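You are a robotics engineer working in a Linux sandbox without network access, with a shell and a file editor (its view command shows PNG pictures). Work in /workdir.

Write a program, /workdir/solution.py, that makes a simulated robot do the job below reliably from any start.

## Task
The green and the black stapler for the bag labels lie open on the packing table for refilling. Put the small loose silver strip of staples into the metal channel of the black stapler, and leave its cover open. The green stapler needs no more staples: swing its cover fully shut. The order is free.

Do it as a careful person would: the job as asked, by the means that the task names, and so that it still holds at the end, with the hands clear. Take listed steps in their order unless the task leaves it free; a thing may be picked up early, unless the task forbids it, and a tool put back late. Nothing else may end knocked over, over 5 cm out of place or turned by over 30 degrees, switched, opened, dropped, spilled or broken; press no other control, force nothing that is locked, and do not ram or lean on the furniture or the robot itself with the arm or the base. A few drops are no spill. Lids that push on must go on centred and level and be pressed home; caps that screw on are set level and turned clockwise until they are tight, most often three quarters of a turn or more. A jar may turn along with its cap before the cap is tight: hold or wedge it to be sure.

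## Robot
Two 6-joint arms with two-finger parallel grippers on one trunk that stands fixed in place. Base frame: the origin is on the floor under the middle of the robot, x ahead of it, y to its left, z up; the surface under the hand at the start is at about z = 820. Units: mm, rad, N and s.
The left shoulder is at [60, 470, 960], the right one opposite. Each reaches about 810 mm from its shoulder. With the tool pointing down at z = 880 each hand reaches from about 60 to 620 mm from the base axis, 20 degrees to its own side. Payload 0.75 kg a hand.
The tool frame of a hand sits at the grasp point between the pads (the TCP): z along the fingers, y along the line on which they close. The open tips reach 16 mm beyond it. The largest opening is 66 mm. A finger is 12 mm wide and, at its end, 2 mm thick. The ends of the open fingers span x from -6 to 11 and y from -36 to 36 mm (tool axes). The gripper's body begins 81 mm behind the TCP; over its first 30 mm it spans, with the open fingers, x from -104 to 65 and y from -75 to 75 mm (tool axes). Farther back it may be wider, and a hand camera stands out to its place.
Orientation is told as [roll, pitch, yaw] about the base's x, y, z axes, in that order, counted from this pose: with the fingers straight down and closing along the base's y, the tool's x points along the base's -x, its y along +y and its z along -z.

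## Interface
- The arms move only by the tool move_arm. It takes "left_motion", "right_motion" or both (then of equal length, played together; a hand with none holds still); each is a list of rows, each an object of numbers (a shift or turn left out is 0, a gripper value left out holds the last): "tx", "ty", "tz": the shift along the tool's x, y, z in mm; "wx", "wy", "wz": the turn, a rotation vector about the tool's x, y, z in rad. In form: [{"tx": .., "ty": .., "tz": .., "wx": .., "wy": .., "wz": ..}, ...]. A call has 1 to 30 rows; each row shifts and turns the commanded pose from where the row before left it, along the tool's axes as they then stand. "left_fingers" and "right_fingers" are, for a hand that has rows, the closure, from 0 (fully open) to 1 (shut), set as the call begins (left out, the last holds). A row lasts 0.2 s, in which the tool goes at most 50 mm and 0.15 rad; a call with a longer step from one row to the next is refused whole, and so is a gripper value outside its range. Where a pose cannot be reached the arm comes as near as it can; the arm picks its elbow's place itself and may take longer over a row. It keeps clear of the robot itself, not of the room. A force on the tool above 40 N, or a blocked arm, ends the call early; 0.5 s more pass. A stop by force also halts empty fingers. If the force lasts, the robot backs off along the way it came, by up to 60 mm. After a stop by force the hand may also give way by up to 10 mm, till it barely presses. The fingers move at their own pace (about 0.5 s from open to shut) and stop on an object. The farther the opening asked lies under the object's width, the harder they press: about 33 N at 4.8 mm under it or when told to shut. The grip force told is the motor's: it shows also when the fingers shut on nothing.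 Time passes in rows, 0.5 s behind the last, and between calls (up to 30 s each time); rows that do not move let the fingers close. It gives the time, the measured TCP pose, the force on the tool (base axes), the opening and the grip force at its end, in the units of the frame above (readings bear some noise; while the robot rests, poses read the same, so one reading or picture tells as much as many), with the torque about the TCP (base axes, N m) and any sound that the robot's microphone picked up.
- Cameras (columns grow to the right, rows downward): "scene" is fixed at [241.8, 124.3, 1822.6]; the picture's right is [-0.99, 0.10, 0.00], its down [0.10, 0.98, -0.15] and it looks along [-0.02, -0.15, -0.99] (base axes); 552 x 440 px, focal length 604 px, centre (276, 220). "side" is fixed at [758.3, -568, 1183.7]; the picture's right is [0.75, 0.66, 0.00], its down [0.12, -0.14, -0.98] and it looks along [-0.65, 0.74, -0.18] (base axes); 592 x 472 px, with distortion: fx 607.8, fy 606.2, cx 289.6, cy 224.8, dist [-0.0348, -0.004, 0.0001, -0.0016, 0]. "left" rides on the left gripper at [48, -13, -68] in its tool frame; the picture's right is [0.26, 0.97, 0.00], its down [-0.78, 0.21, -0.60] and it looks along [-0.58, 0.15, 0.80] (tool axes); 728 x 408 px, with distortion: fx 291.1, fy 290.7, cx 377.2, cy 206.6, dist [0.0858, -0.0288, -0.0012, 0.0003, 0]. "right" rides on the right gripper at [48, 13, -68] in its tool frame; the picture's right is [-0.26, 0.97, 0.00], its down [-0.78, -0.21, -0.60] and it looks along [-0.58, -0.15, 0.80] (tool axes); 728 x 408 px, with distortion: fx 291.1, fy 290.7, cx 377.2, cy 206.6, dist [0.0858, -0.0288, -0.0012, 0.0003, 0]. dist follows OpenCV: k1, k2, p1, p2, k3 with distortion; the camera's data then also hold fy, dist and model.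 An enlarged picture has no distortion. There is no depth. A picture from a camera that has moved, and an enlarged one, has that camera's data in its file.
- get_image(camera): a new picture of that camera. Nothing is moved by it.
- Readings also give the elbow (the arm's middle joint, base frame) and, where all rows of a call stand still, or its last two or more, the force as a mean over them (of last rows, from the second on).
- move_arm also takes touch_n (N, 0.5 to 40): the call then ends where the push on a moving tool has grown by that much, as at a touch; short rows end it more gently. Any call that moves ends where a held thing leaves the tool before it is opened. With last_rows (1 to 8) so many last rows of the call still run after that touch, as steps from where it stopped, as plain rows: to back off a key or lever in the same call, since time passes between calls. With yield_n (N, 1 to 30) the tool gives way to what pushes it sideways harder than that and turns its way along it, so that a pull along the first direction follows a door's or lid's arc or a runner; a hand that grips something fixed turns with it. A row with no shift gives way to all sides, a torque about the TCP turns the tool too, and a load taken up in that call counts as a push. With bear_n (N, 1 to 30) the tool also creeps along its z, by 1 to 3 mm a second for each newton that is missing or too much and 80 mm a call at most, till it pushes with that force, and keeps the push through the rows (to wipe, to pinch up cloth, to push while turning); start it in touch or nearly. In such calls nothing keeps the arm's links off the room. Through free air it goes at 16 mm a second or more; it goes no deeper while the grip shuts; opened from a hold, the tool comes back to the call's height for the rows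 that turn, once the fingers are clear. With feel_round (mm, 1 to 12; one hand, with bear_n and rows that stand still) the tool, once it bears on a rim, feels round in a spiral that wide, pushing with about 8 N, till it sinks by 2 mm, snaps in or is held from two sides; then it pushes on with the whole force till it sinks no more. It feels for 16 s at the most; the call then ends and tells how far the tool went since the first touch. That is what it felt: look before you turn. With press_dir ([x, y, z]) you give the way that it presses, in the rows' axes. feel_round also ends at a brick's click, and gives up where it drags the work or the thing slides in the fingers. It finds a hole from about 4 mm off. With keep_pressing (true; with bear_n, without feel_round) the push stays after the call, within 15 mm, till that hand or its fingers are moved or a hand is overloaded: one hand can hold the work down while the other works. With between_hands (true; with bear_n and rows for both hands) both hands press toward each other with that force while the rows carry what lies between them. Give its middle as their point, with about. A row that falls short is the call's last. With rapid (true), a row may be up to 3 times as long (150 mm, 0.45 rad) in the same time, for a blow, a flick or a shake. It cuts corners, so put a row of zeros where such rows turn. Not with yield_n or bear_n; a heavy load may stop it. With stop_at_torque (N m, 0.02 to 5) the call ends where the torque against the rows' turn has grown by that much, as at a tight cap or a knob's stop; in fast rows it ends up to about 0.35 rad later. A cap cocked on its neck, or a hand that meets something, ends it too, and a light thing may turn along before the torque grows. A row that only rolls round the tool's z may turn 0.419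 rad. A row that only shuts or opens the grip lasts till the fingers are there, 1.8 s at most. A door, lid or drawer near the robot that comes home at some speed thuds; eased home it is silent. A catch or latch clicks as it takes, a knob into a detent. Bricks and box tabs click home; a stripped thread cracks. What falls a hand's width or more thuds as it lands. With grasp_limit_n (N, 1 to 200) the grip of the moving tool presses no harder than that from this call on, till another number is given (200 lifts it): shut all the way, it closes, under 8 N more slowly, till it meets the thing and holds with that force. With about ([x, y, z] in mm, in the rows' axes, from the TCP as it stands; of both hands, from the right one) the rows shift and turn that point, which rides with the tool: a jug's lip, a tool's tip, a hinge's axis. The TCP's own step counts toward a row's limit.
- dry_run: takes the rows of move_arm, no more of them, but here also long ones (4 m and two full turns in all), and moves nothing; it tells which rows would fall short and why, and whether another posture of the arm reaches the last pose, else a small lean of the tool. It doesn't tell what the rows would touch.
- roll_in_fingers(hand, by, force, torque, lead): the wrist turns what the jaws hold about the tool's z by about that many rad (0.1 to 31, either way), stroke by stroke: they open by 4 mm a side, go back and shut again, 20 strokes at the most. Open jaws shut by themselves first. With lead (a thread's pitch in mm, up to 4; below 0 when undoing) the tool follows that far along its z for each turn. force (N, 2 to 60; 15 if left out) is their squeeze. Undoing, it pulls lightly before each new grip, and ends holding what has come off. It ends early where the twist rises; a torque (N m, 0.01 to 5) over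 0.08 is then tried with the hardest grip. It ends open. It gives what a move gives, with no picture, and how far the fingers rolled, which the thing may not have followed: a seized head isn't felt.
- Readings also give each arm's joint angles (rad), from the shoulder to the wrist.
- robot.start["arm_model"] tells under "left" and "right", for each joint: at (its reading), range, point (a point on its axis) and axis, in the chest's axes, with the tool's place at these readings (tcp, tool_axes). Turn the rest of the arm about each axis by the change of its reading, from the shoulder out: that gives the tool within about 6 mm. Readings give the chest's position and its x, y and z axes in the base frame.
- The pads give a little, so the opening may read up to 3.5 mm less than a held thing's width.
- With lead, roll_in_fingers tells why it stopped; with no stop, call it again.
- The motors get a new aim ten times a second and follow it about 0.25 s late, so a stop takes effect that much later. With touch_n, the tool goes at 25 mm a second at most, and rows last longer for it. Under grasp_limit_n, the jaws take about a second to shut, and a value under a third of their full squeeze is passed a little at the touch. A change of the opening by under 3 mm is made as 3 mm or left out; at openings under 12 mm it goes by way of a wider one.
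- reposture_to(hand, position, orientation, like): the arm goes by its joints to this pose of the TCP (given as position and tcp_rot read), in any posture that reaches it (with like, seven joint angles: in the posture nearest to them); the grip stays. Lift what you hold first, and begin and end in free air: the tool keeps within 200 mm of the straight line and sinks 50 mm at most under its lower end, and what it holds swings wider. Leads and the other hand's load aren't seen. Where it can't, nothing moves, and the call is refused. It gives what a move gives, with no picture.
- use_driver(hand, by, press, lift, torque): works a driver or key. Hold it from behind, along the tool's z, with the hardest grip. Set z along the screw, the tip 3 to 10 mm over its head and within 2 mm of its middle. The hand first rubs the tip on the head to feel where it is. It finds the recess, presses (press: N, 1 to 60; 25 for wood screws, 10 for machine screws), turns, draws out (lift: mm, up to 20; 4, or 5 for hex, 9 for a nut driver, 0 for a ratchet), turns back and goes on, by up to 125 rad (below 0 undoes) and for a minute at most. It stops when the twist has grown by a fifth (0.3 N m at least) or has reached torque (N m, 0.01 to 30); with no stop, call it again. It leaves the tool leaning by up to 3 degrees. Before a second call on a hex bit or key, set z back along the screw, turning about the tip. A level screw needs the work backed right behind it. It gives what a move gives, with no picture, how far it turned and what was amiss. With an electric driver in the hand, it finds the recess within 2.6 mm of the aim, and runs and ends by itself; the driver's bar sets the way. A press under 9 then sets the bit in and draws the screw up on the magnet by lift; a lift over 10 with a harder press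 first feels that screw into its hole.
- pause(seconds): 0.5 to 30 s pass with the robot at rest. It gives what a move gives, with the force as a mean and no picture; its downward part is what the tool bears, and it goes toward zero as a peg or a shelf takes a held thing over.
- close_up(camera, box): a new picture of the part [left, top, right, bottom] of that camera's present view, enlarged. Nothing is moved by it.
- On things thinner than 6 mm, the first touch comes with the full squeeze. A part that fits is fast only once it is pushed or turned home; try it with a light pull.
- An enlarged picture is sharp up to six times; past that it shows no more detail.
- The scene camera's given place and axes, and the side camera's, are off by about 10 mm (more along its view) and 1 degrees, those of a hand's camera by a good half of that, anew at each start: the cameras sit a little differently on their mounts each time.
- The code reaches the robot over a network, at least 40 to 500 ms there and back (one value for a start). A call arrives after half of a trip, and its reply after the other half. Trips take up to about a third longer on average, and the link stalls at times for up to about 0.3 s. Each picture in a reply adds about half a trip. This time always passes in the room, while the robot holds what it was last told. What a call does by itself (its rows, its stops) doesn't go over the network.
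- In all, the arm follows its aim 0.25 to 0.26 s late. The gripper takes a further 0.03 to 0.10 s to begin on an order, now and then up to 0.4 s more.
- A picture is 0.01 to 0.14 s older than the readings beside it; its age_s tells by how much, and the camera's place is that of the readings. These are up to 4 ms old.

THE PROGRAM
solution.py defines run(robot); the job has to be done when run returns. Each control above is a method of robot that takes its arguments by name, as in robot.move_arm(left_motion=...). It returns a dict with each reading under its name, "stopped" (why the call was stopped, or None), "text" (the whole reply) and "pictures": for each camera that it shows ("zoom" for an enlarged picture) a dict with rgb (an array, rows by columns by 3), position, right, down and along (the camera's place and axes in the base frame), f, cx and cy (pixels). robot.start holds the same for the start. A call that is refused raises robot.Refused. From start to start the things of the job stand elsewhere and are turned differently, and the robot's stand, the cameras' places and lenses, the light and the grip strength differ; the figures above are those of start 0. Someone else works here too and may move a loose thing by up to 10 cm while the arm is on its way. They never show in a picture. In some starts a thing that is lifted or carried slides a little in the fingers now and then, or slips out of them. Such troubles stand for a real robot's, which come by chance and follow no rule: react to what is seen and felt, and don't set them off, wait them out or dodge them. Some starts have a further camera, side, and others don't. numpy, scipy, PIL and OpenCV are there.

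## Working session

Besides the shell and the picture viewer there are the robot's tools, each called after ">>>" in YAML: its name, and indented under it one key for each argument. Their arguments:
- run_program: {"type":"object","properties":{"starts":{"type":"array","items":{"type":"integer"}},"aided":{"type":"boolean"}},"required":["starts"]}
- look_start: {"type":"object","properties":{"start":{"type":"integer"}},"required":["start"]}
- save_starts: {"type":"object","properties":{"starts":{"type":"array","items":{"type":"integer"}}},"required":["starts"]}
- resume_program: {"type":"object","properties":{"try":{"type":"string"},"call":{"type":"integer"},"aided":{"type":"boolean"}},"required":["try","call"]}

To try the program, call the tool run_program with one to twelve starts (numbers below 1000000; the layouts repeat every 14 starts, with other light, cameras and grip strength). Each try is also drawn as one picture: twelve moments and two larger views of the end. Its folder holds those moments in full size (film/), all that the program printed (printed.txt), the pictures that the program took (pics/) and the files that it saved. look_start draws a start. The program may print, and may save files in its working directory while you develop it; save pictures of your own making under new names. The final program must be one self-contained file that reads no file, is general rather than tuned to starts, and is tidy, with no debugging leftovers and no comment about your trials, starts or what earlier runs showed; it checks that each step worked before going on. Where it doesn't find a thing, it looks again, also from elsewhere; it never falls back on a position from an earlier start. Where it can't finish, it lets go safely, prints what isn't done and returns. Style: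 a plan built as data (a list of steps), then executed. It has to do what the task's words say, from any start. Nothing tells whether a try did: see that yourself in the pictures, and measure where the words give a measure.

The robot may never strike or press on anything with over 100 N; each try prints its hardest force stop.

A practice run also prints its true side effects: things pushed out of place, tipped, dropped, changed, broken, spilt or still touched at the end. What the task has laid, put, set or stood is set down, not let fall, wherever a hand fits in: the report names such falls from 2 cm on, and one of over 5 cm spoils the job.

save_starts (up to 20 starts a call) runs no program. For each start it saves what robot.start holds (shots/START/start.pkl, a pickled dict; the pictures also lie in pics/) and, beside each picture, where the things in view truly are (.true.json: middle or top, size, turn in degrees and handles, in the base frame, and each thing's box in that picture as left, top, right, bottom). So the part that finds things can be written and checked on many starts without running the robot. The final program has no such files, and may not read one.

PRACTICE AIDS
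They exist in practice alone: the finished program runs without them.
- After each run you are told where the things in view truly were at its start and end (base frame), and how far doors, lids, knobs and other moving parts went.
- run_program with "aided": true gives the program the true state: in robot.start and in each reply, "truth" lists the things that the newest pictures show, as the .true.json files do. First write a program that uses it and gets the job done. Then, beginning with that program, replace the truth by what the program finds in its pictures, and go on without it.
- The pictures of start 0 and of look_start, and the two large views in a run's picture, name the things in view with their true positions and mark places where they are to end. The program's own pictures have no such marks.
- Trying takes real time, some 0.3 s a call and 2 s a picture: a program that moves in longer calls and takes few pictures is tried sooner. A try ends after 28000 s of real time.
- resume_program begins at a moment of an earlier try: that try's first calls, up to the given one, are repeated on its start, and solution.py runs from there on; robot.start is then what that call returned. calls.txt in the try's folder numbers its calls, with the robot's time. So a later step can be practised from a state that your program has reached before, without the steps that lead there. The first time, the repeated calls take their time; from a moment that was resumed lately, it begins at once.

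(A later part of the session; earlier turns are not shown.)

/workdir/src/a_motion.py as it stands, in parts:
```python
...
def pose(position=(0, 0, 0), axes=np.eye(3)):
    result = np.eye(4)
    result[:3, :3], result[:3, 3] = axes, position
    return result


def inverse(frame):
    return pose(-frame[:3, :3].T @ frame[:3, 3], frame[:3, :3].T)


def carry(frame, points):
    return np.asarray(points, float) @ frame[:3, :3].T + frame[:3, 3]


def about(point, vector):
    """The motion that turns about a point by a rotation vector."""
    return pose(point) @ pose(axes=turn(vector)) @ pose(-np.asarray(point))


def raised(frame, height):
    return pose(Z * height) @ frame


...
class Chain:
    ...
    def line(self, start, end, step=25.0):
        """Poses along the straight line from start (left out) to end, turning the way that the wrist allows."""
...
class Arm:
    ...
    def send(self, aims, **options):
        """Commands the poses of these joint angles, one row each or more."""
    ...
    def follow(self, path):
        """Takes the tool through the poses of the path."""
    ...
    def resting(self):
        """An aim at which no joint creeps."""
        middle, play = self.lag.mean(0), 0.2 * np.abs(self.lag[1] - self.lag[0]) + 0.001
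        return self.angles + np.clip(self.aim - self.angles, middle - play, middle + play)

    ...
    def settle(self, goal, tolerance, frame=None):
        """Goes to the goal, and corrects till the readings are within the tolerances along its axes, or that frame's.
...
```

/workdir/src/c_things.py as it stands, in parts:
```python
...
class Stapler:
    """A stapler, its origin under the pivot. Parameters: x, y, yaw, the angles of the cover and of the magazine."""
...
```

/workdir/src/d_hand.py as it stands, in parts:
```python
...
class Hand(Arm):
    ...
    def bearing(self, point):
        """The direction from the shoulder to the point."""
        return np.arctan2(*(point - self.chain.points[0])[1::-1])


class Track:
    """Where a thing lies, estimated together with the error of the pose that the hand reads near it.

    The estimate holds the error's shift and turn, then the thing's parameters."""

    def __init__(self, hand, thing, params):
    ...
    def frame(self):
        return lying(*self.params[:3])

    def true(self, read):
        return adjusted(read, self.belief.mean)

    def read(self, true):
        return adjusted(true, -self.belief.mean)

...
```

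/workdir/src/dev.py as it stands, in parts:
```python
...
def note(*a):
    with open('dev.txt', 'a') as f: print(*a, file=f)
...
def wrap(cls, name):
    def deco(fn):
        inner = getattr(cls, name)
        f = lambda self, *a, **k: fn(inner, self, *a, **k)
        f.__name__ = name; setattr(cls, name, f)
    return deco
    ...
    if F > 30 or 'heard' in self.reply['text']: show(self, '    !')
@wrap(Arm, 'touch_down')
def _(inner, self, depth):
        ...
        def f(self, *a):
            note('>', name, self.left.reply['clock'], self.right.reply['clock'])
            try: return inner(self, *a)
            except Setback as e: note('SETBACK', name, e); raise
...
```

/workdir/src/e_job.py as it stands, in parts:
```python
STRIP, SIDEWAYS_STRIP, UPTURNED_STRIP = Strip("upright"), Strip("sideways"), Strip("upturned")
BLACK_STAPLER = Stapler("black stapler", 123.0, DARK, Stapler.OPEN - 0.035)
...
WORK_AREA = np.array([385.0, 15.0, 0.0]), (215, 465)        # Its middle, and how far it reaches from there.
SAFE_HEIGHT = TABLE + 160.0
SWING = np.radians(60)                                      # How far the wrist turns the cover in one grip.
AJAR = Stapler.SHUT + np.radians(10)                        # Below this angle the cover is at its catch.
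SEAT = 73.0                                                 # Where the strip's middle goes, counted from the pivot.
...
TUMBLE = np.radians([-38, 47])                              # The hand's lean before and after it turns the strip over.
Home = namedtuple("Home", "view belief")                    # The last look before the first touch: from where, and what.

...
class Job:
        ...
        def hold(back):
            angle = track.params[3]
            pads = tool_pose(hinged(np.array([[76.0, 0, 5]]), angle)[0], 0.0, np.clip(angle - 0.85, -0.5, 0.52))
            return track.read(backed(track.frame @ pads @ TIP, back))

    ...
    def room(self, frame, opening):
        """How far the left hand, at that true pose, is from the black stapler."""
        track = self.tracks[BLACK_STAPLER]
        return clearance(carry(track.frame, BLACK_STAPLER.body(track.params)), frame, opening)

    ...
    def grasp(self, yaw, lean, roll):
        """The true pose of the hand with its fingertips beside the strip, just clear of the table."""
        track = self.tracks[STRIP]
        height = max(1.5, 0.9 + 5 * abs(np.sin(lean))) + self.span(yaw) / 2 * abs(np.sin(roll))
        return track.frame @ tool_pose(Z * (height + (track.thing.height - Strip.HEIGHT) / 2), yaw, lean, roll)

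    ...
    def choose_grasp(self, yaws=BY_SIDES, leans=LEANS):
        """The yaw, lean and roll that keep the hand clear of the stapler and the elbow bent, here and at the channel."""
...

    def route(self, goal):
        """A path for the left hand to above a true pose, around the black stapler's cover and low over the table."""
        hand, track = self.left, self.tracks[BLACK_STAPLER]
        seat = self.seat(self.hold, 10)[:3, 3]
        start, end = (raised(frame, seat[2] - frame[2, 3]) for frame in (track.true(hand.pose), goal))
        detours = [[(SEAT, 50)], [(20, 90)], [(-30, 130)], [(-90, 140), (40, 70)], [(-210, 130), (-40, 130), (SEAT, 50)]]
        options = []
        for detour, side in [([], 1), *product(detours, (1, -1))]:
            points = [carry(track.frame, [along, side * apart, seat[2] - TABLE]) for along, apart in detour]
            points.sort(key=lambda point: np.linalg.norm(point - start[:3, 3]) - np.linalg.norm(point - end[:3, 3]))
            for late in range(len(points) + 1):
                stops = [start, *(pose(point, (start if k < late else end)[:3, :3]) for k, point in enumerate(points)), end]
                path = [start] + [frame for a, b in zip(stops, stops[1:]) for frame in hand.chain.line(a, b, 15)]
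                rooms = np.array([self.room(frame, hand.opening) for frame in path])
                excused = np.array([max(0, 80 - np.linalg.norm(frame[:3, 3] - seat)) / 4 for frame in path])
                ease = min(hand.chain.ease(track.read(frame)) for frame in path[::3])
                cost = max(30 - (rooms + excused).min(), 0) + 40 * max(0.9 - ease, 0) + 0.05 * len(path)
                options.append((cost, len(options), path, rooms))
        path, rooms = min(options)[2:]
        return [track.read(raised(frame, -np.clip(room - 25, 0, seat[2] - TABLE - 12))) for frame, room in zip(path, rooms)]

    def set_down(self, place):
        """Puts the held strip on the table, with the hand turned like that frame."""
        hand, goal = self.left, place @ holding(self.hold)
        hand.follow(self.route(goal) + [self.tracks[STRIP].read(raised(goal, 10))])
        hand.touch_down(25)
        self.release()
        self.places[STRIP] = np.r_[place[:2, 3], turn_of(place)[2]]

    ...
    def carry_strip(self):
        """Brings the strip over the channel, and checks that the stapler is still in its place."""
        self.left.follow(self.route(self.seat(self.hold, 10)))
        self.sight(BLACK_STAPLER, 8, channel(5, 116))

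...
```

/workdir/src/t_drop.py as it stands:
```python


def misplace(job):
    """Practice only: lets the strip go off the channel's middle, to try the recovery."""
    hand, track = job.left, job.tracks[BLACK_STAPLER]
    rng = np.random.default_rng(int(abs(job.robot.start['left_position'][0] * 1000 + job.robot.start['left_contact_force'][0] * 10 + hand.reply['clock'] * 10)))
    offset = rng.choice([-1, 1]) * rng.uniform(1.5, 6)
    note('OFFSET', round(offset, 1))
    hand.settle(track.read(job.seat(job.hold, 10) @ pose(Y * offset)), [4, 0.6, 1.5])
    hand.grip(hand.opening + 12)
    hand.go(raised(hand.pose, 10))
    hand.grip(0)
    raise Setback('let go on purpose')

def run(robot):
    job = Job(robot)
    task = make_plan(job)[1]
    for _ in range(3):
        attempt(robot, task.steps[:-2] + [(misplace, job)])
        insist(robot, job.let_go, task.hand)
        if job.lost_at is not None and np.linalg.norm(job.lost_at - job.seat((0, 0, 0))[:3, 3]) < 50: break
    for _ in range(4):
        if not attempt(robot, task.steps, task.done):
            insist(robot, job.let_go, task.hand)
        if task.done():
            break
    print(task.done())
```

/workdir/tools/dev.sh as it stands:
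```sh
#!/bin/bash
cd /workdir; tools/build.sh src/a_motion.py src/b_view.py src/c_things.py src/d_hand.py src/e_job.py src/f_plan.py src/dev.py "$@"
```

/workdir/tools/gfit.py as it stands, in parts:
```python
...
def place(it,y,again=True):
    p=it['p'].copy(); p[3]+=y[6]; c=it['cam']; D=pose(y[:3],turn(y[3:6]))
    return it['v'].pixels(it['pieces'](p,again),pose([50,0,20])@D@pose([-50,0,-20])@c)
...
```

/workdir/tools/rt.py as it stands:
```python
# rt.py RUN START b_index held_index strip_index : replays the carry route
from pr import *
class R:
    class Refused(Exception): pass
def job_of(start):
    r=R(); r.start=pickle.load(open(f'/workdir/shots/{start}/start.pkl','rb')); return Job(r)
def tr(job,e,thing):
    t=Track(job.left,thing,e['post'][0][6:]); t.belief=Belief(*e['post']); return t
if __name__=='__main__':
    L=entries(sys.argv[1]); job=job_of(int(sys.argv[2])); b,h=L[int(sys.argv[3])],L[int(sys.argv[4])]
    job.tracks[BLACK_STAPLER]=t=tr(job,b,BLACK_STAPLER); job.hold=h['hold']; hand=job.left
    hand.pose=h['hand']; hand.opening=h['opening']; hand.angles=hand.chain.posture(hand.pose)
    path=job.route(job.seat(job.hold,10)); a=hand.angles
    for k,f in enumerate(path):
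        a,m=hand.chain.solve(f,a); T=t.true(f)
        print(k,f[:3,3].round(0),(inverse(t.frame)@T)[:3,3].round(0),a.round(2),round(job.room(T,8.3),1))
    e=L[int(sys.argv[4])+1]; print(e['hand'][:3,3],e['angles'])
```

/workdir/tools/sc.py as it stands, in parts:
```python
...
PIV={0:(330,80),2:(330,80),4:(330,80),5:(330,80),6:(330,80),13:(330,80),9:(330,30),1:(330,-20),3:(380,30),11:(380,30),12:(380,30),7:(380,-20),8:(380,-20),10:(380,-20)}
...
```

```bash
cd /workdir && python3 - <<'EOF'
def sub(path, old, new):
    s=open(path).read(); assert s.count(old)==1,(path,old,s.count(old)); open(path,'w').write(s.replace(old,new))
sub('src/d_hand.py','''        return np.arctan2(*(point - self.chain.points[0])[1::-1])
''','''        return np.arctan2(*(point - self.chain.points[0])[1::-1])

    def swing_to(self, point):
        """Turns the waist alone till the hand is in line with the point; this leaves the hand at its height."""
        aim, step = self.resting(), (self.bearing(point) - self.bearing(self.pose[:3, 3])) / self.chain.axes[0, 2]
        aim[0] = self.angles[0] + step + self.lag[int(step > 0), 0]
        self.send([*np.linspace(self.resting(), aim, 4)[1:], aim, aim])
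''')
s=open('src/e_job.py').read()
a=s.index('    def route(self, goal):'); b=s.index('    def set_down(self, place):')
s=s[:a]+'''    def over_channel(self):
        """The true pose of the hand at which the held strip is well clear of the channel's walls."""
        return self.seat(self.hold, self.hold[1] + 10)

    def route(self, *goals):
        """A path for the left hand to above one of these true poses, around the black stapler and low over the table."""
        hand, track, seat = self.left, self.tracks[BLACK_STAPLER], self.over_channel()[:3, 3]
        start, *ends = (raised(frame, seat[2] - frame[2, 3]) for frame in (track.true(hand.pose), *goals))
        options = []
        for end, (detour, side) in product(ends, [([], 1), *product(DETOURS, (1, -1))]):
            points = [carry(track.frame, [along, side * apart, seat[2] - TABLE]) for along, apart in detour]
            points.sort(key=lambda point: np.linalg.norm(point - start[:3, 3]) - np.linalg.norm(point - end[:3, 3]))
            for late in range(len(points) + 1):
                stops = [start, *(pose(point, (start if k < late else end)[:3, :3]) for k, point in enumerate(points)), end]
                path = [start] + [frame for a, b in zip(stops, stops[1:]) for frame in hand.chain.line(a, b, 15)]
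                rooms = np.array([self.room(frame, hand.opening) for frame in path])
                excused = np.array([max(0, 80 - np.linalg.norm(frame[:3, 3] - seat)) / 4 for frame in path])
                ease = min(hand.chain.ease(track.read(frame)) for frame in path[::3])
                cost = (max(30 - (rooms + excused).min(), 0) + max(TRUNK - min(frame[0, 3] for frame in path), 0)
                        + 40 * max(0.9 - ease, 0) + 0.05 * len(path))
                options.append((cost, len(options), path, rooms))
        path, rooms = min(options)[2:]
        depths = np.clip(rooms - 25, 0, seat[2] - TABLE - self.hold[1] - 10)
        return [track.read(raised(frame, -depth)) for frame, depth in zip(path, depths)]

'''+s[b:]
open('src/e_job.py','w').write(s)
sub('src/e_job.py','''        """Brings the strip over the channel, and checks that the stapler is still in its place."""
        self.left.follow(self.route(self.seat(self.hold, 10)))
''','''        """Brings the strip beside the channel, gets its height right, swings it in, and checks the stapler's place."""
        hand, goal = self.left, self.tracks[BLACK_STAPLER].read(self.over_channel())
        path = self.route(*(about(hand.chain.points[0], Z * angle) @ self.over_channel() for angle in (0.06, -0.06)))
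        hand.follow(path)
        hand.settle(raised(path[-1], goal[2, 3] - path[-1][2, 3]), [4, 4, 2], pose())
        hand.swing_to(goal[:3, 3])
''')
sub('src/e_job.py','''SAFE_HEIGHT = TABLE + 160.0
''','''SAFE_HEIGHT = TABLE + 160.0
TRUNK = 225.0                                               # Below this x a low hand comes near the robot's trunk.
''')
sub('src/e_job.py','''Home = namedtuple(''','''# Ways round a stapler: points along it and to one side of it.
DETOURS = [[(SEAT, 50)], [(20, 90)], [(-30, 130)], [(-90, 140), (40, 70)], [(-210, 130), (-40, 130), (SEAT, 50)]]
Home = namedtuple(''')
sub('src/dev.py','''@wrap(Arm, 'touch_down')''','''@wrap(Arm, 'learn')
def _(inner, self, directions, gain):
    with open('lag.pkl', 'ab') as f: pickle.dump(dict(side=self.side, t=self.reply['clock'], q=self.angles, p=self.pose[:3, 3], d=directions, seen=self.aim - self.angles, lag=self.lag.copy(), gain=gain), f)
    inner(self, directions, gain)
@wrap(Arm, 'follow')
def _(inner, self, path):
    inner(self, path)
    if len(path) > 8 and self.side == 'left' and self.opening < 10: note('  arrived', (self.pose - path[-1])[:3, 3], len(path))
@wrap(Arm, 'touch_down')''')
EOF
sed -i 's/job.seat(job.hold, 10) @ pose/job.seat(job.hold, 10) @ pose/; s/for _ in range(4):/for _ in range(5):/' src/t_drop.py
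cd tools && cat > rt2.py <<'EOF'
from rt import *
import time
from sc import PIV
for L in (0,9,1,3,7):
  job=job_of(L); hand=job.left
  t=job.tracks[BLACK_STAPLER]=Track(hand,BLACK_STAPLER,np.r_[PIV[L],-np.pi/4,Stapler.OPEN,Stapler.RISE])
  for xy,yaw in (((264,166),-.63),((235,240),1.0),((300,330),-2.0),((430,120),0.3),((250,PIV[L][1]-10),-1.0),((470,PIV[L][1]+10),-1)):
    job.tracks[STRIP]=Track(hand,STRIP,np.r_[xy,yaw]); way=job.choose_grasp()
    if not way: print(L,xy,'no grasp'); continue
    job.hold=np.array([0,2,way[1]]); hand.pose=raised(job.grasp(*way),9); hand.opening=8.3
    t0=time.process_time(); path=job.route(*(about(hand.chain.points[0], Z * a) @ job.over_channel() for a in (0.06, -0.06))); dt=time.process_time()-t0
    rooms=[job.room(f,8.3) for f in path]; e=(inverse(t.frame)@path[-1])[:3,3]
    print(L,xy,np.degrees(way).round(),f'n={len(path)} minx={min(f[0,3] for f in path):.0f} room0={rooms[0]:.0f} min={min(rooms):.0f} end={e.round()} {dt:.1f}s')
EOF
python3 rt2.py
```

```text
0 (264, 166) no grasp
0 (235, 240) [0. 0. 0.] n=35 minx=235 room0=34 min=21 end=[73. 32. 46.] 1.7s
0 (300, 330) [180.   0.   0.] n=28 minx=300 room0=101 min=21 end=[73. 32. 46.] 1.8s
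0 (430, 120) [0. 0. 0.] n=13 minx=404 room0=50 min=21 end=[73. 32. 46.] 1.5s
0 (250, 70) [ 0. -4.  6.] n=9 minx=250 room0=24 min=23 end=[ 62. -32.  46.] 1.4s
0 (470, 90) [0. 0. 0.] n=7 minx=404 room0=58 min=21 end=[73. 32. 46.] 1.6s
9 (264, 166) [ 0. 12.  0.] n=22 minx=264 room0=24 min=22 end=[74. 34. 47.] 1.5s
9 (235, 240) [0. 0. 0.] n=31 minx=235 room0=62 min=23 end=[75. 34. 46.] 2.0s
9 (300, 330) [180.   0.   0.] n=28 minx=300 room0=149 min=23 end=[75. 34. 46.] 2.1s
9 (430, 120) [0. 0. 0.] n=13 minx=407 room0=71 min=23 end=[75. 34. 46.] 1.6s
9 (250, 20) [ 0. -4.  6.] n=9 minx=250 room0=24 min=22 end=[ 60. -34.  46.] 1.4s
9 (470, 40) [ 0. 12.  0.] n=6 minx=407 room0=66 min=22 end=[74. 34. 47.] 1.6s
1 (264, 166) [0. 8. 0.] n=22 minx=264 room0=47 min=24 end=[77. 37. 47.] 1.8s
1 (235, 240) [180.   8.   0.] n=27 minx=235 room0=110 min=24 end=[77. 37. 47.] 2.2s
1 (300, 330) [0. 8. 0.] n=29 minx=300 room0=174 min=24 end=[77. 37. 47.] 2.3s
1 (430, 120) [0. 8. 0.] n=13 minx=410 room0=77 min=24 end=[77. 37. 47.] 2.3s
1 (250, -30) [180.   8.   0.] n=39 minx=250 room0=22 min=22 end=[ 58. -36.  46.] 3.8s
1 (470, -10) [ 0. 16.  0.] n=6 minx=410 room0=65 min=23 end=[76. 37. 47.] 1.8s
3 (264, 166) [ 0. 12.  0.] n=26 minx=264 room0=32 min=24 end=[72. 36. 47.] 1.6s
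3 (235, 240) [180.   4.   0.] n=27 minx=235 room0=79 min=24 end=[72. 36. 46.] 2.1s
3 (300, 330) [0. 4. 0.] n=28 minx=300 room0=122 min=24 end=[72. 36. 46.] 2.1s
3 (430, 120) [0. 4. 0.] n=13 minx=430 room0=32 min=24 end=[72. 36. 46.] 1.8s
3 (250, 20) [0. 4. 9.] n=14 minx=250 room0=29 min=25 end=[ 62. -36.  46.] 1.6s
3 (470, 40) [ 0. 12.  0.] n=6 minx=457 room0=42 min=24 end=[72. 36. 47.] 1.6s
7 (264, 166) [ 0. 16.  0.] n=26 minx=264 room0=60 min=25 end=[74. 39. 47.] 1.6s
7 (235, 240) [180.  16.   0.] n=35 minx=235 room0=125 min=25 end=[74. 39. 47.] 2.2s
7 (300, 330) [ 0. 16.  0.] n=35 minx=300 room0=194 min=25 end=[74. 39. 47.] 2.3s
7 (430, 120) [ 0. 16.  0.] n=20 minx=430 room0=31 min=25 end=[74. 39. 47.] 2.2s
7 (250, -30) [ 0. 16.  9.] n=14 minx=250 room0=29 min=20 end=[ 60. -38.  47.] 1.7s
7 (470, -10) [ 0. 16.  0.] n=6 minx=460 room0=42 min=25 end=[74. 39. 47.] 1.8s
```

```bash
cd /workdir; tools/dev.sh && awk 'length>125' src/[a-f]_*.py | wc -l
```

```text
1
```

>>> run_program:
  starts: [79,80,81,82,83,84,85,86,87,88,89,90]

```text
start 79: the program ran to its end; ended at 164 s after 121 calls; force stops 0; side effects: none; picture: runs/038_start79/film.png
truly, at the start (base frame, mm): staple strip middle [262.0, 242.0, 822.0], turned 146.0 degrees; black stapler staple channel top [382.0, -22.0, 848.0], turned -45.0 degrees; green stapler cover middle [300.0, -170.0, 865.0], turned to 125.0 degrees (shut 4.0, open 125.0); black stapler cover middle [295.0, 65.0, 872.0], turned to 125.0 degrees (shut 4.0, open 125.0); green stapler magazine middle [365.0, -235.0, 843.0], turned to 14.0 degrees (shut 14.0, open 0.0); black stapler magazine middle [372.0, -12.0, 845.0], turned to 14.0 degrees (shut 14.0, open 0.0); green stapler middle [362.0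, -232.0, 835.0], turned -45.0 degrees; black stapler middle [369.0, -9.0, 835.0], turned -45.0 degrees; paper label middle [482.0, -2.0, 820.0], its own corners [[470.0, -34.0, 820.0], [500.0, -31.0, 820.0], [494.0, 30.0, 820.0], [464.0, 27.0, 820.0]], 100% lying open; sweet bun middle [514.0, 81.0, 839.0]; sweet bun middle [513.0, 138.0, 838.0]; sweet bun middle [571.0, 79.0, 839.0]; open film bag middle [571.0, 108.0, 835.0]; sweet bun middle [571.0, 137.0, 839.0]; paper label middle [493.0, 255.0, 821.0], its own corners [[492.0, 289.0, 821.0], [465.0, 275.0, 821.0], [494.0, 221.0, 820.0], [521.0, 235.0, 820.0]], 100% lying open; paper label middle [532.0, 212.0, 821.0], its own corners [[498.0, 208.0, 821.0], [514.0, 183.0, 820.0], [566.0, 216.0, 820.0], [550.0, 241.0, 821.0]], 100% lying open
truly, at the end (base frame, mm): staple strip middle [374.0, -19.0, 848.0], turned 132.0 degrees; black stapler staple channel top [380.0, -24.0, 848.0], turned -47.0 degrees; green stapler cover middle [362.0, -220.0, 863.0], turned to 4.5 degrees (shut 4.0, open 125.0); sweet bun middle [497.0, 669.0, 839.0]; sweet bun middle [553.0, 550.0, 839.0]; sweet bun middle [560.0, 492.0, 839.0]; sweet bun middle [496.0, 727.0, 839.0]; paper label middle [486.0, 318.0, 820.0], its own corners [[452.0, 315.0, 820.0], [467.0, 290.0, 820.0], [520.0, 321.0, 820.0], [505.0, 346.0, 820.0]], 100% lying open; sweet bun middle [554.0, 670.0, 839.0]; green stapler magazine middle [367.0, -224.0, 843.0], turned to 14.0 degrees (shut 14.0, open 0.0); paper label middle [490.0, 300.0, 820.0], its own corners [[457.0, 292.0, 820.0], [476.0, 269.0, 820.0], [523.0, 308.0, 820.0], [504.0, 331.0, 821.0]], 100% lying open; open film bag middle [526.0, 727.0, 835.0]; sweet bun middle [609.0, 555.0, 838.0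]; open film bag middle [614.0, 527.0, 835.0]; sweet bun middle [616.0, 497.0, 839.0]; labelled bun bag middle [588.0, -372.0, 856.0], turned -120.0 degrees
truly, parts that move: green stapler cover turns from 4 (shut) to 125 (open) degrees: 125 at the start, 4.5 to 125 on the way, 4.5 at the end; black stapler cover turns from 4 (shut) to 125 (open) degrees: 125 at the start, 125 to 125 on the way, 125 at the end; green stapler magazine turns from 14 (shut) to 0 (open) degrees: 14 at the start, 14 to 14 on the way, 14 at the end; black stapler magazine turns from 14 (shut) to 0 (open) degrees: 14 at the start, 13.9 to 14 on the way, 14 at the end
Done: shut the green stapler
Done: put the strip into the black stapler

start 80: the program ran to its end; ended at 177 s after 129 calls; force stops 0; side effects: none; picture: runs/038_start80/film.png
truly, at the start (base frame, mm): staple strip middle [415.0, 228.0, 822.0], turned -100.0 degrees; black stapler staple channel top [432.0, -72.0, 848.0], turned -45.0 degrees; green stapler cover middle [350.0, -220.0, 865.0], turned to 125.0 degrees (shut 4.0, open 125.0); black stapler cover middle [345.0, 15.0, 872.0], turned to 125.0 degrees (shut 4.0, open 125.0); green stapler magazine middle [415.0, -285.0, 843.0], turned to 14.0 degrees (shut 14.0, open 0.0); green stapler middle [412.0, -282.0, 835.0], turned -45.0 degrees; black stapler magazine middle [422.0, -62.0, 845.0], turned to 14.0 degrees (shut 14.0, open 0.0); black stapler middle [419.0, -59.0, 835.0], turned -45.0 degrees; sweet bun middle [564.0, 31.0, 839.0]; sweet bun middle [563.0, 88.0, 838.0]; paper label middle [532.0, -52.0, 820.0], its own corners [[520.0, -85.0, 820.0], [550.0, -81.0, 820.0], [544.0, -20.0, 820.0], [514.0, -23.0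, 820.0]], 100% lying open; paper label middle [543.0, 205.0, 821.0], its own corners [[542.0, 239.0, 821.0], [515.0, 225.0, 821.0], [544.0, 170.0, 820.0], [571.0, 185.0, 820.0]], 100% lying open; paper label middle [532.0, 222.0, 820.0], its own corners [[525.0, 256.0, 821.0], [501.0, 237.0, 820.0], [539.0, 188.0, 820.0], [563.0, 207.0, 820.0]], 100% lying open; paper label middle [558.0, 196.0, 821.0], its own corners [[525.0, 185.0, 821.0], [546.0, 164.0, 820.0], [591.0, 207.0, 820.0], [570.0, 228.0, 821.0]], 100% lying open; paper label middle [548.0, 226.0, 821.0], its own corners [[552.0, 192.0, 821.0], [577.0, 208.0, 821.0], [544.0, 260.0, 821.0], [519.0, 244.0, 821.0]], 100% lying open; paper label middle [582.0, 162.0, 821.0], its own corners [[548.0, 158.0, 821.0], [564.0, 133.0, 820.0], [616.0, 166.0, 820.0], [600.0, 191.0, 821.0]], 100% lying open
truly, at the end (base frame, mm): staple strip middle [419.0, -60.0, 846.0], turned -48.0 degrees; black stapler staple channel top [431.0, -72.0, 848.0], turned -45.0 degrees; green stapler cover middle [416.0, -269.0, 863.0], turned to 4.5 degrees (shut 4.0, open 125.0); green stapler magazine middle [420.0, -273.0, 843.0], turned to 14.0 degrees (shut 14.0, open 0.0); green stapler middle [418.0, -270.0, 835.0], turned -47.0 degrees; sweet bun middle [603.0, 500.0, 839.0]; sweet bun middle [610.0, 442.0, 839.0]; labelled bun bag middle [638.0, -422.0, 856.0], turned -120.0 degrees
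truly, parts that move: green stapler cover turns from 4 (shut) to 125 (open) degrees: 125 at the start, 4.5 to 125 on the way, 4.5 at the end; black stapler cover turns from 4 (shut) to 125 (open) degrees: 125 at the start, 125 to 125 on the way, 125 at the end; green stapler magazine turns from 14 (shut) to 0 (open) degrees: 14 at the start, 14 to 14 on the way, 14 at the end; black stapler magazine turns from 14 (shut) to 0 (open) degrees: 14 at the start, 13.9 to 14 on the way, 14 at the end
Done: shut the green stapler
Done: put the strip into the black stapler

start 81: the program ran to its end; ended at 233 s after 159 calls; force stops 0; side effects: none; picture: runs/038_start81/film.png
truly, at the start (base frame, mm): staple strip middle [294.0, 229.0, 822.0], turned -141.0 degrees; black stapler staple channel top [432.0, -22.0, 848.0], turned -45.0 degrees; green stapler cover middle [350.0, -170.0, 865.0], turned to 125.0 degrees (shut 4.0, open 125.0); black stapler cover middle [345.0, 65.0, 872.0], turned to 125.0 degrees (shut 4.0, open 125.0); black stapler magazine middle [422.0, -12.0, 845.0], turned to 14.0 degrees (shut 14.0, open 0.0); black stapler middle [419.0, -9.0, 835.0], turned -45.0 degrees; green stapler magazine middle [415.0, -235.0, 843.0], turned to 14.0 degrees (shut 14.0, open 0.0); green stapler middle [412.0, -232.0, 835.0], turned -45.0 degrees; paper label middle [532.0, -2.0, 820.0], its own corners [[520.0, -35.0, 820.0], [550.0, -31.0, 820.0], [544.0, 30.0, 820.0], [514.0, 27.0, 820.0]], 100% lying open; sweet bun middle [564.0, 81.0, 839.0]; sweet bun middle [563.0, 138.0, 838.0]; paper label middle [543.0, 255.0, 821.0], its own corners [[542.0, 289.0, 821.0], [515.0, 275.0, 821.0], [544.0, 220.0, 820.0], [571.0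, 235.0, 820.0]], 100% lying open; paper label middle [532.0, 272.0, 820.0], its own corners [[525.0, 306.0, 821.0], [501.0, 287.0, 820.0], [539.0, 238.0, 820.0], [563.0, 257.0, 820.0]], 100% lying open; sweet bun middle [621.0, 79.0, 839.0]; open film bag middle [621.0, 107.0, 835.0]; paper label middle [558.0, 246.0, 821.0], its own corners [[525.0, 235.0, 821.0], [546.0, 214.0, 820.0], [591.0, 257.0, 820.0], [570.0, 278.0, 821.0]], 100% lying open
truly, at the end (base frame, mm): staple strip middle [427.0, -17.0, 849.0], turned 137.0 degrees; black stapler staple channel top [432.0, -22.0, 848.0], turned -45.0 degrees; green stapler cover middle [417.0, -230.0, 863.0], turned to 4.5 degrees (shut 4.0, open 125.0); sweet bun middle [547.0, 669.0, 839.0]; green stapler magazine middle [421.0, -235.0, 843.0], turned to 14.0 degrees (shut 14.0, open 0.0); sweet bun middle [610.0, 492.0, 839.0]; sweet bun middle [547.0, 726.0, 839.0]; paper label middle [536.0, 318.0, 820.0], its own corners [[502.0, 315.0, 820.0], [517.0, 289.0, 820.0], [570.0, 320.0, 820.0], [555.0, 346.0, 820.0]], 100% lying open; green stapler middle [419.0, -231.0, 835.0], turned -49.0 degrees; paper label middle [540.0, 300.0, 820.0], its own corners [[507.0, 291.0, 820.0], [526.0, 268.0, 820.0], [573.0, 308.0, 820.0], [554.0, 331.0, 821.0]], 100% lying open; open film bag middle [577.0, 727.0, 835.0]
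truly, parts that move: green stapler cover turns from 4 (shut) to 125 (open) degrees: 125 at the start, 4.5 to 125 on the way, 4.5 at the end; black stapler cover turns from 4 (shut) to 125 (open) degrees: 125 at the start, 125 to 125 on the way, 125 at the end; black stapler magazine turns from 14 (shut) to 0 (open) degrees: 14 at the start, 13.2 to 14 on the way, 14 at the end; green stapler magazine turns from 14 (shut) to 0 (open) degrees: 14 at the start, 14 to 14 on the way, 14 at the end; staple drawer slides from 0 (shut) to 300 (open) mm: 0 at the start, 0 to 0 on the way, 0 at the end
pinch_cover: the green stapler isn't where it was
pinch_cover: the green stapler isn't where it was
Done: shut the green stapler
Done: put the strip into the black stapler

start 82: the program ran to its end; ended at 191 s after 123 calls; force stops 0; side effects: none; picture: runs/038_start82/film.png
truly, at the start (base frame, mm): staple strip middle [447.0, 35.0, 822.0], turned -135.0 degrees; black stapler staple channel top [432.0, -22.0, 848.0], turned -45.0 degrees; green stapler cover middle [350.0, -170.0, 865.0], turned to 125.0 degrees (shut 4.0, open 125.0); green stapler magazine middle [415.0, -235.0, 843.0], turned to 14.0 degrees (shut 14.0, open 0.0); green stapler middle [412.0, -232.0, 835.0], turned -45.0 degrees; sweet bun middle [610.0, 492.0, 839.0]; sweet bun middle [603.0, 550.0, 839.0]; paper label middle [536.0, 318.0, 820.0], its own corners [[502.0, 315.0, 820.0], [517.0, 290.0, 820.0], [570.0, 321.0, 820.0], [555.0, 346.0, 820.0]], 100% lying open; paper label middle [540.0, 300.0, 820.0], its own corners [[507.0, 292.0, 820.0], [526.0, 269.0, 820.0], [573.0, 308.0, 820.0], [554.0, 331.0, 821.0]], 100% lying open; sweet bun middle [547.0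, 669.0, 839.0]; paper label middle [532.0, 272.0, 820.0], its own corners [[525.0, 306.0, 821.0], [501.0, 287.0, 820.0], [539.0, 238.0, 820.0], [563.0, 257.0, 820.0]], 100% lying open; paper label middle [548.0, 276.0, 821.0], its own corners [[552.0, 242.0, 821.0], [577.0, 258.0, 821.0], [544.0, 310.0, 821.0], [519.0, 294.0, 821.0]], 100% lying open; sweet bun middle [666.0, 497.0, 839.0]; open film bag middle [664.0, 527.0, 835.0]; paper label middle [568.0, 282.0, 820.0], its own corners [[568.0, 248.0, 820.0], [595.0, 261.0, 820.0], [568.0, 316.0, 821.0], [541.0, 303.0, 821.0]], 100% lying open; sweet bun middle [659.0, 555.0, 838.0]
truly, at the end (base frame, mm): staple strip middle [421.0, -10.0, 846.0], turned -47.0 degrees; black stapler staple channel top [432.0, -22.0, 848.0], turned -45.0 degrees; green stapler cover middle [409.0, -230.0, 863.0], turned to 4.5 degrees (shut 4.0, open 125.0); sweet bun middle [547.0, 669.0, 839.0]; sweet bun middle [603.0, 550.0, 839.0]; green stapler magazine middle [413.0, -234.0, 843.0], turned to 14.0 degrees (shut 14.0, open 0.0); sweet bun middle [610.0, 492.0, 839.0]; sweet bun middle [546.0, 727.0, 839.0]; paper label middle [536.0, 318.0, 820.0], its own corners [[502.0, 315.0, 820.0], [517.0, 290.0, 820.0], [570.0, 321.0, 820.0], [555.0, 346.0, 820.0]], 100% lying open; green stapler middle [410.0, -231.0, 835.0], turned -46.0 degrees; sweet bun middle [604.0, 670.0, 839.0]; paper label middle [540.0, 300.0, 820.0], its own corners [[507.0, 292.0, 820.0], [526.0, 269.0, 820.0], [573.0, 308.0, 820.0], [554.0, 331.0, 821.0]], 100% lying open; open film bag middle [576.0, 727.0, 835.0]
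truly, parts that move: green stapler cover turns from 4 (shut) to 125 (open) degrees: 125 at the start, 4.5 to 125 on the way, 4.5 at the end; green stapler magazine turns from 14 (shut) to 0 (open) degrees: 14 at the start, 14 to 14 on the way, 14 at the end; black stapler magazine turns from 14 (shut) to 0 (open) degrees: 14 at the start, 14 to 14 on the way, 14 at the end; black stapler cover turns from 4 (shut) to 125 (open) degrees: 125 at the start, 125 to 125 on the way, 125 at the end
Done: shut the green stapler
Done: put the strip into the black stapler

start 83: the program ran to its end; ended at 559 s after 343 calls; force stops 0; side effects: none; picture: runs/038_start83/film.png
truly, at the start (base frame, mm): staple strip middle [266.0, 259.0, 822.0], turned -109.0 degrees; black stapler staple channel top [382.0, 28.0, 848.0], turned -45.0 degrees; green stapler cover middle [300.0, -120.0, 865.0], turned to 125.0 degrees (shut 4.0, open 125.0); black stapler cover middle [295.0, 115.0, 872.0], turned to 125.0 degrees (shut 4.0, open 125.0); black stapler magazine middle [372.0, 38.0, 845.0], turned to 14.0 degrees (shut 14.0, open 0.0); green stapler magazine middle [365.0, -185.0, 843.0], turned to 14.0 degrees (shut 14.0, open 0.0); black stapler middle [369.0, 41.0, 835.0], turned -45.0 degrees; green stapler middle [362.0, -182.0, 835.0], turned -45.0 degrees; paper label middle [482.0, 48.0, 820.0], its own corners [[470.0, 16.0, 820.0], [500.0, 19.0, 820.0], [494.0, 80.0, 820.0], [464.0, 77.0, 820.0]], 100% lying open; sweet bun middle [514.0, 131.0, 839.0]; sweet bun middle [513.0, 188.0, 838.0]; sweet bun middle [571.0, 129.0, 839.0]; open film bag middle [571.0, 157.0, 835.0]; sweet bun middle [571.0, 187.0, 839.0]; paper label middle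 [493.0, 305.0, 821.0], its own corners [[492.0, 339.0, 821.0], [465.0, 325.0, 821.0], [494.0, 270.0, 820.0], [521.0, 285.0, 820.0]], 100% lying open; paper label middle [532.0, 262.0, 821.0], its own corners [[498.0, 258.0, 821.0], [514.0, 233.0, 820.0], [566.0, 266.0, 820.0], [550.0, 291.0, 821.0]], 100% lying open
truly, at the end (base frame, mm): staple strip middle [371.0, 38.0, 847.0], turned 134.0 degrees; black stapler staple channel top [382.0, 28.0, 848.0], turned -45.0 degrees; green stapler cover middle [300.0, -120.0, 865.0], turned to 125.0 degrees (shut 4.0, open 125.0); paper label middle [486.0, 368.0, 820.0], its own corners [[452.0, 365.0, 820.0], [467.0, 339.0, 820.0], [520.0, 370.0, 820.0], [505.0, 396.0, 820.0]], 100% lying open; sweet bun middle [560.0, 542.0, 839.0]; sweet bun middle [553.0, 600.0, 839.0]; paper label middle [490.0, 350.0, 820.0], its own corners [[457.0, 341.0, 820.0], [476.0, 318.0, 820.0], [523.0, 358.0, 820.0], [504.0, 381.0, 821.0]], 100% lying open; sweet bun middle [497.0, 719.0, 839.0]; paper label middle [482.0, 322.0, 820.0], its own corners [[475.0, 356.0, 821.0], [451.0, 337.0, 820.0], [489.0, 288.0, 820.0], [513.0, 307.0, 820.0]], 100% lying open; paper label middle [498.0, 326.0, 821.0], its own corners [[502.0, 292.0, 821.0], [527.0, 308.0, 821.0], [494.0, 360.0, 821.0], [469.0, 344.0, 821.0]], 100% lying open; paper label middle [518.0, 332.0, 820.0], its own corners [[518.0, 297.0, 820.0], [545.0, 311.0, 820.0], [518.0, 366.0, 821.0], [491.0, 353.0, 821.0]], 100% lying open; paper label middle [493.0, 305.0, 821.0], its own corners [[492.0, 339.0, 821.0], [465.0, 325.0, 821.0], [494.0, 270.0, 820.0], [521.0, 285.0, 820.0]], 100% lying open; foil wrapper middle [418.0, -514.0, 708.0], its own corners [[369.0, -487.0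, 700.0], [379.0, -553.0, 700.0], [467.0, -535.0, 701.0], [459.0, -477.0, 700.0]], 90% lying open; sweet bun middle [616.0, 547.0, 839.0]; paper label middle [508.0, 296.0, 821.0], its own corners [[475.0, 285.0, 821.0], [496.0, 264.0, 820.0], [541.0, 307.0, 820.0], [520.0, 328.0, 821.0]], 100% lying open; open film bag middle [614.0, 577.0, 835.0]
truly, parts that move: green stapler cover turns from 4 (shut) to 125 (open) degrees: 125 at the start, 125 to 125 on the way, 125 at the end; black stapler cover turns from 4 (shut) to 125 (open) degrees: 125 at the start, 125 to 125 on the way, 125 at the end; black stapler magazine turns from 14 (shut) to 0 (open) degrees: 14 at the start, 14 to 14 on the way, 14 at the end; green stapler magazine turns from 14 (shut) to 0 (open) degrees: 14 at the start, 14 to 14 on the way, 14 at the end; staple drawer slides from 0 (shut) to 300 (open) mm: 0 at the start, 0 to 0 on the way, 0 at the end
survey: the green stapler isn't to be found within reach
survey: the green stapler isn't to be found within reach
survey: the green stapler isn't to be found within reach
survey: the green stapler isn't to be found within reach
survey: the green stapler isn't to be found within reach
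survey: the green stapler isn't to be found within reach
Not done: shut the green stapler
Done: put the strip into the black stapler

start 84: the program ran to its end; ended at 177 s after 121 calls; force stops 0; side effects: none; picture: runs/038_start84/film.png
truly, at the start (base frame, mm): staple strip middle [419.0, 202.0, 822.0], turned 165.0 degrees; black stapler staple channel top [382.0, 28.0, 848.0], turned -45.0 degrees; green stapler cover middle [300.0, -120.0, 865.0], turned to 125.0 degrees (shut 4.0, open 125.0); black stapler cover middle [295.0, 115.0, 872.0], turned to 125.0 degrees (shut 4.0, open 125.0); black stapler magazine middle [372.0, 38.0, 845.0], turned to 14.0 degrees (shut 14.0, open 0.0); black stapler middle [369.0, 41.0, 835.0], turned -45.0 degrees; green stapler magazine middle [365.0, -185.0, 843.0], turned to 14.0 degrees (shut 14.0, open 0.0); green stapler middle [362.0, -182.0, 835.0], turned -45.0 degrees; paper label middle [482.0, 48.0, 820.0], its own corners [[470.0, 16.0, 820.0], [500.0, 19.0, 820.0], [494.0, 80.0, 820.0], [464.0, 77.0, 820.0]], 100% lying open; sweet bun middle [514.0, 131.0, 839.0]; sweet bun middle [513.0, 188.0, 838.0]; sweet bun middle [571.0, 129.0, 839.0]; open film bag middle [571.0, 157.0, 835.0]; sweet bun middle [571.0, 187.0, 839.0]; paper label middle [532.0, 262.0, 821.0], its own corners [[498.0, 258.0, 821.0], [514.0, 233.0, 820.0], [566.0, 266.0, 820.0], [550.0, 291.0, 821.0]], 100% lying open; paper label middle [493.0, 305.0, 821.0], its own corners [[492.0, 339.0, 821.0], [465.0, 325.0, 821.0], [494.0, 270.0, 820.0], [521.0, 285.0, 820.0]], 100% lying open
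truly, at the end (base frame, mm): staple strip middle [379.0, 31.0, 849.0], turned 135.0 degrees; black stapler staple channel top [382.0, 28.0, 848.0], turned -45.0 degrees; green stapler cover middle [354.0, -169.0, 863.0], turned to 4.5 degrees (shut 4.0, open 125.0); paper label middle [486.0, 368.0, 820.0], its own corners [[452.0, 365.0, 820.0], [467.0, 339.0, 820.0], [520.0, 370.0, 820.0], [505.0, 396.0, 820.0]], 100% lying open; sweet bun middle [560.0, 542.0, 839.0]; sweet bun middle [553.0, 600.0, 839.0]; paper label middle [490.0, 350.0, 820.0], its own corners [[457.0, 341.0, 820.0], [476.0, 318.0, 820.0], [523.0, 358.0, 820.0], [504.0, 381.0, 821.0]], 100% lying open; paper label middle [482.0, 322.0, 820.0], its own corners [[475.0, 356.0, 821.0], [451.0, 337.0, 820.0], [489.0, 288.0, 820.0], [513.0, 307.0, 820.0]], 100% lying open; sweet bun middle [497.0, 719.0, 839.0]; paper label middle [498.0, 326.0, 821.0], its own corners [[502.0, 292.0, 821.0], [527.0, 308.0, 821.0], [494.0, 360.0, 821.0], [469.0, 344.0, 821.0]], 100% lying open; paper label middle [518.0, 332.0, 820.0], its own corners [[518.0, 297.0, 820.0], [545.0, 311.0, 820.0], [518.0, 366.0, 821.0], [491.0, 353.0, 821.0]], 100% lying open; paper label middle [493.0, 305.0, 821.0], its own corners [[492.0, 339.0, 821.0], [465.0, 325.0, 821.0], [494.0, 270.0, 820.0], [521.0, 285.0, 820.0]], 100% lying open; paper label middle [508.0, 296.0, 821.0], its own corners [[475.0, 285.0, 821.0], [496.0, 264.0, 820.0], [541.0, 307.0, 820.0], [520.0, 328.0, 821.0]], 100% lying open; open film bag middle [614.0, 577.0, 835.0]; foil wrapper middle [418.0, -514.0, 708.0], its own corners [[369.0, -487.0, 700.0], [379.0, -553.0, 700.0], [467.0, -535.0, 701.0], [459.0, -477.0, 700.0]], 90% lying open; paper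 label middle [526.0, 278.0, 821.0], its own corners [[493.0, 269.0, 821.0], [512.0, 246.0, 820.0], [559.0, 286.0, 820.0], [540.0, 309.0, 821.0]], 100% lying open
truly, parts that move: green stapler cover turns from 4 (shut) to 125 (open) degrees: 125 at the start, 4.5 to 125 on the way, 4.5 at the end; black stapler cover turns from 4 (shut) to 125 (open) degrees: 125 at the start, 125 to 125 on the way, 125 at the end; black stapler magazine turns from 14 (shut) to 0 (open) degrees: 14 at the start, 14 to 14 on the way, 14 at the end; green stapler magazine turns from 14 (shut) to 0 (open) degrees: 14 at the start, 14 to 14 on the way, 14 at the end
Done: shut the green stapler
Done: put the strip into the black stapler

start 85: the program ran to its end; ended at 223 s after 121 calls; force stops 0; side effects: none; picture: runs/038_start85/film.png
truly, at the start (base frame, mm): staple strip middle [232.0, 210.0, 822.0], turned -56.0 degrees; black stapler staple channel top [382.0, -72.0, 848.0], turned -45.0 degrees; green stapler cover middle [300.0, -220.0, 865.0], turned to 125.0 degrees (shut 4.0, open 125.0); green stapler magazine middle [365.0, -285.0, 843.0], turned to 14.0 degrees (shut 14.0, open 0.0); green stapler middle [362.0, -282.0, 835.0], turned -45.0 degrees; sweet bun middle [553.0, 500.0, 839.0]; sweet bun middle [560.0, 442.0, 839.0]; sweet bun middle [497.0, 619.0, 839.0]; labelled bun bag middle [588.0, -422.0, 856.0], turned -120.0 degrees; labelled bun bag middle [688.0, -355.0, 948.0], turned 5.0 degrees; sweet bun middle [609.0, 505.0, 838.0]; open film bag middle [614.0, 477.0, 835.0]; sweet bun middle [554.0, 620.0, 839.0]; sweet bun middle [616.0, 447.0, 839.0]; sweet bun middle [497.0, 676.0, 839.0]; paper label middle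 [486.0, 268.0, 820.0], its own corners [[452.0, 265.0, 820.0], [467.0, 239.0, 820.0], [520.0, 270.0, 820.0], [505.0, 296.0, 820.0]], 100% lying open
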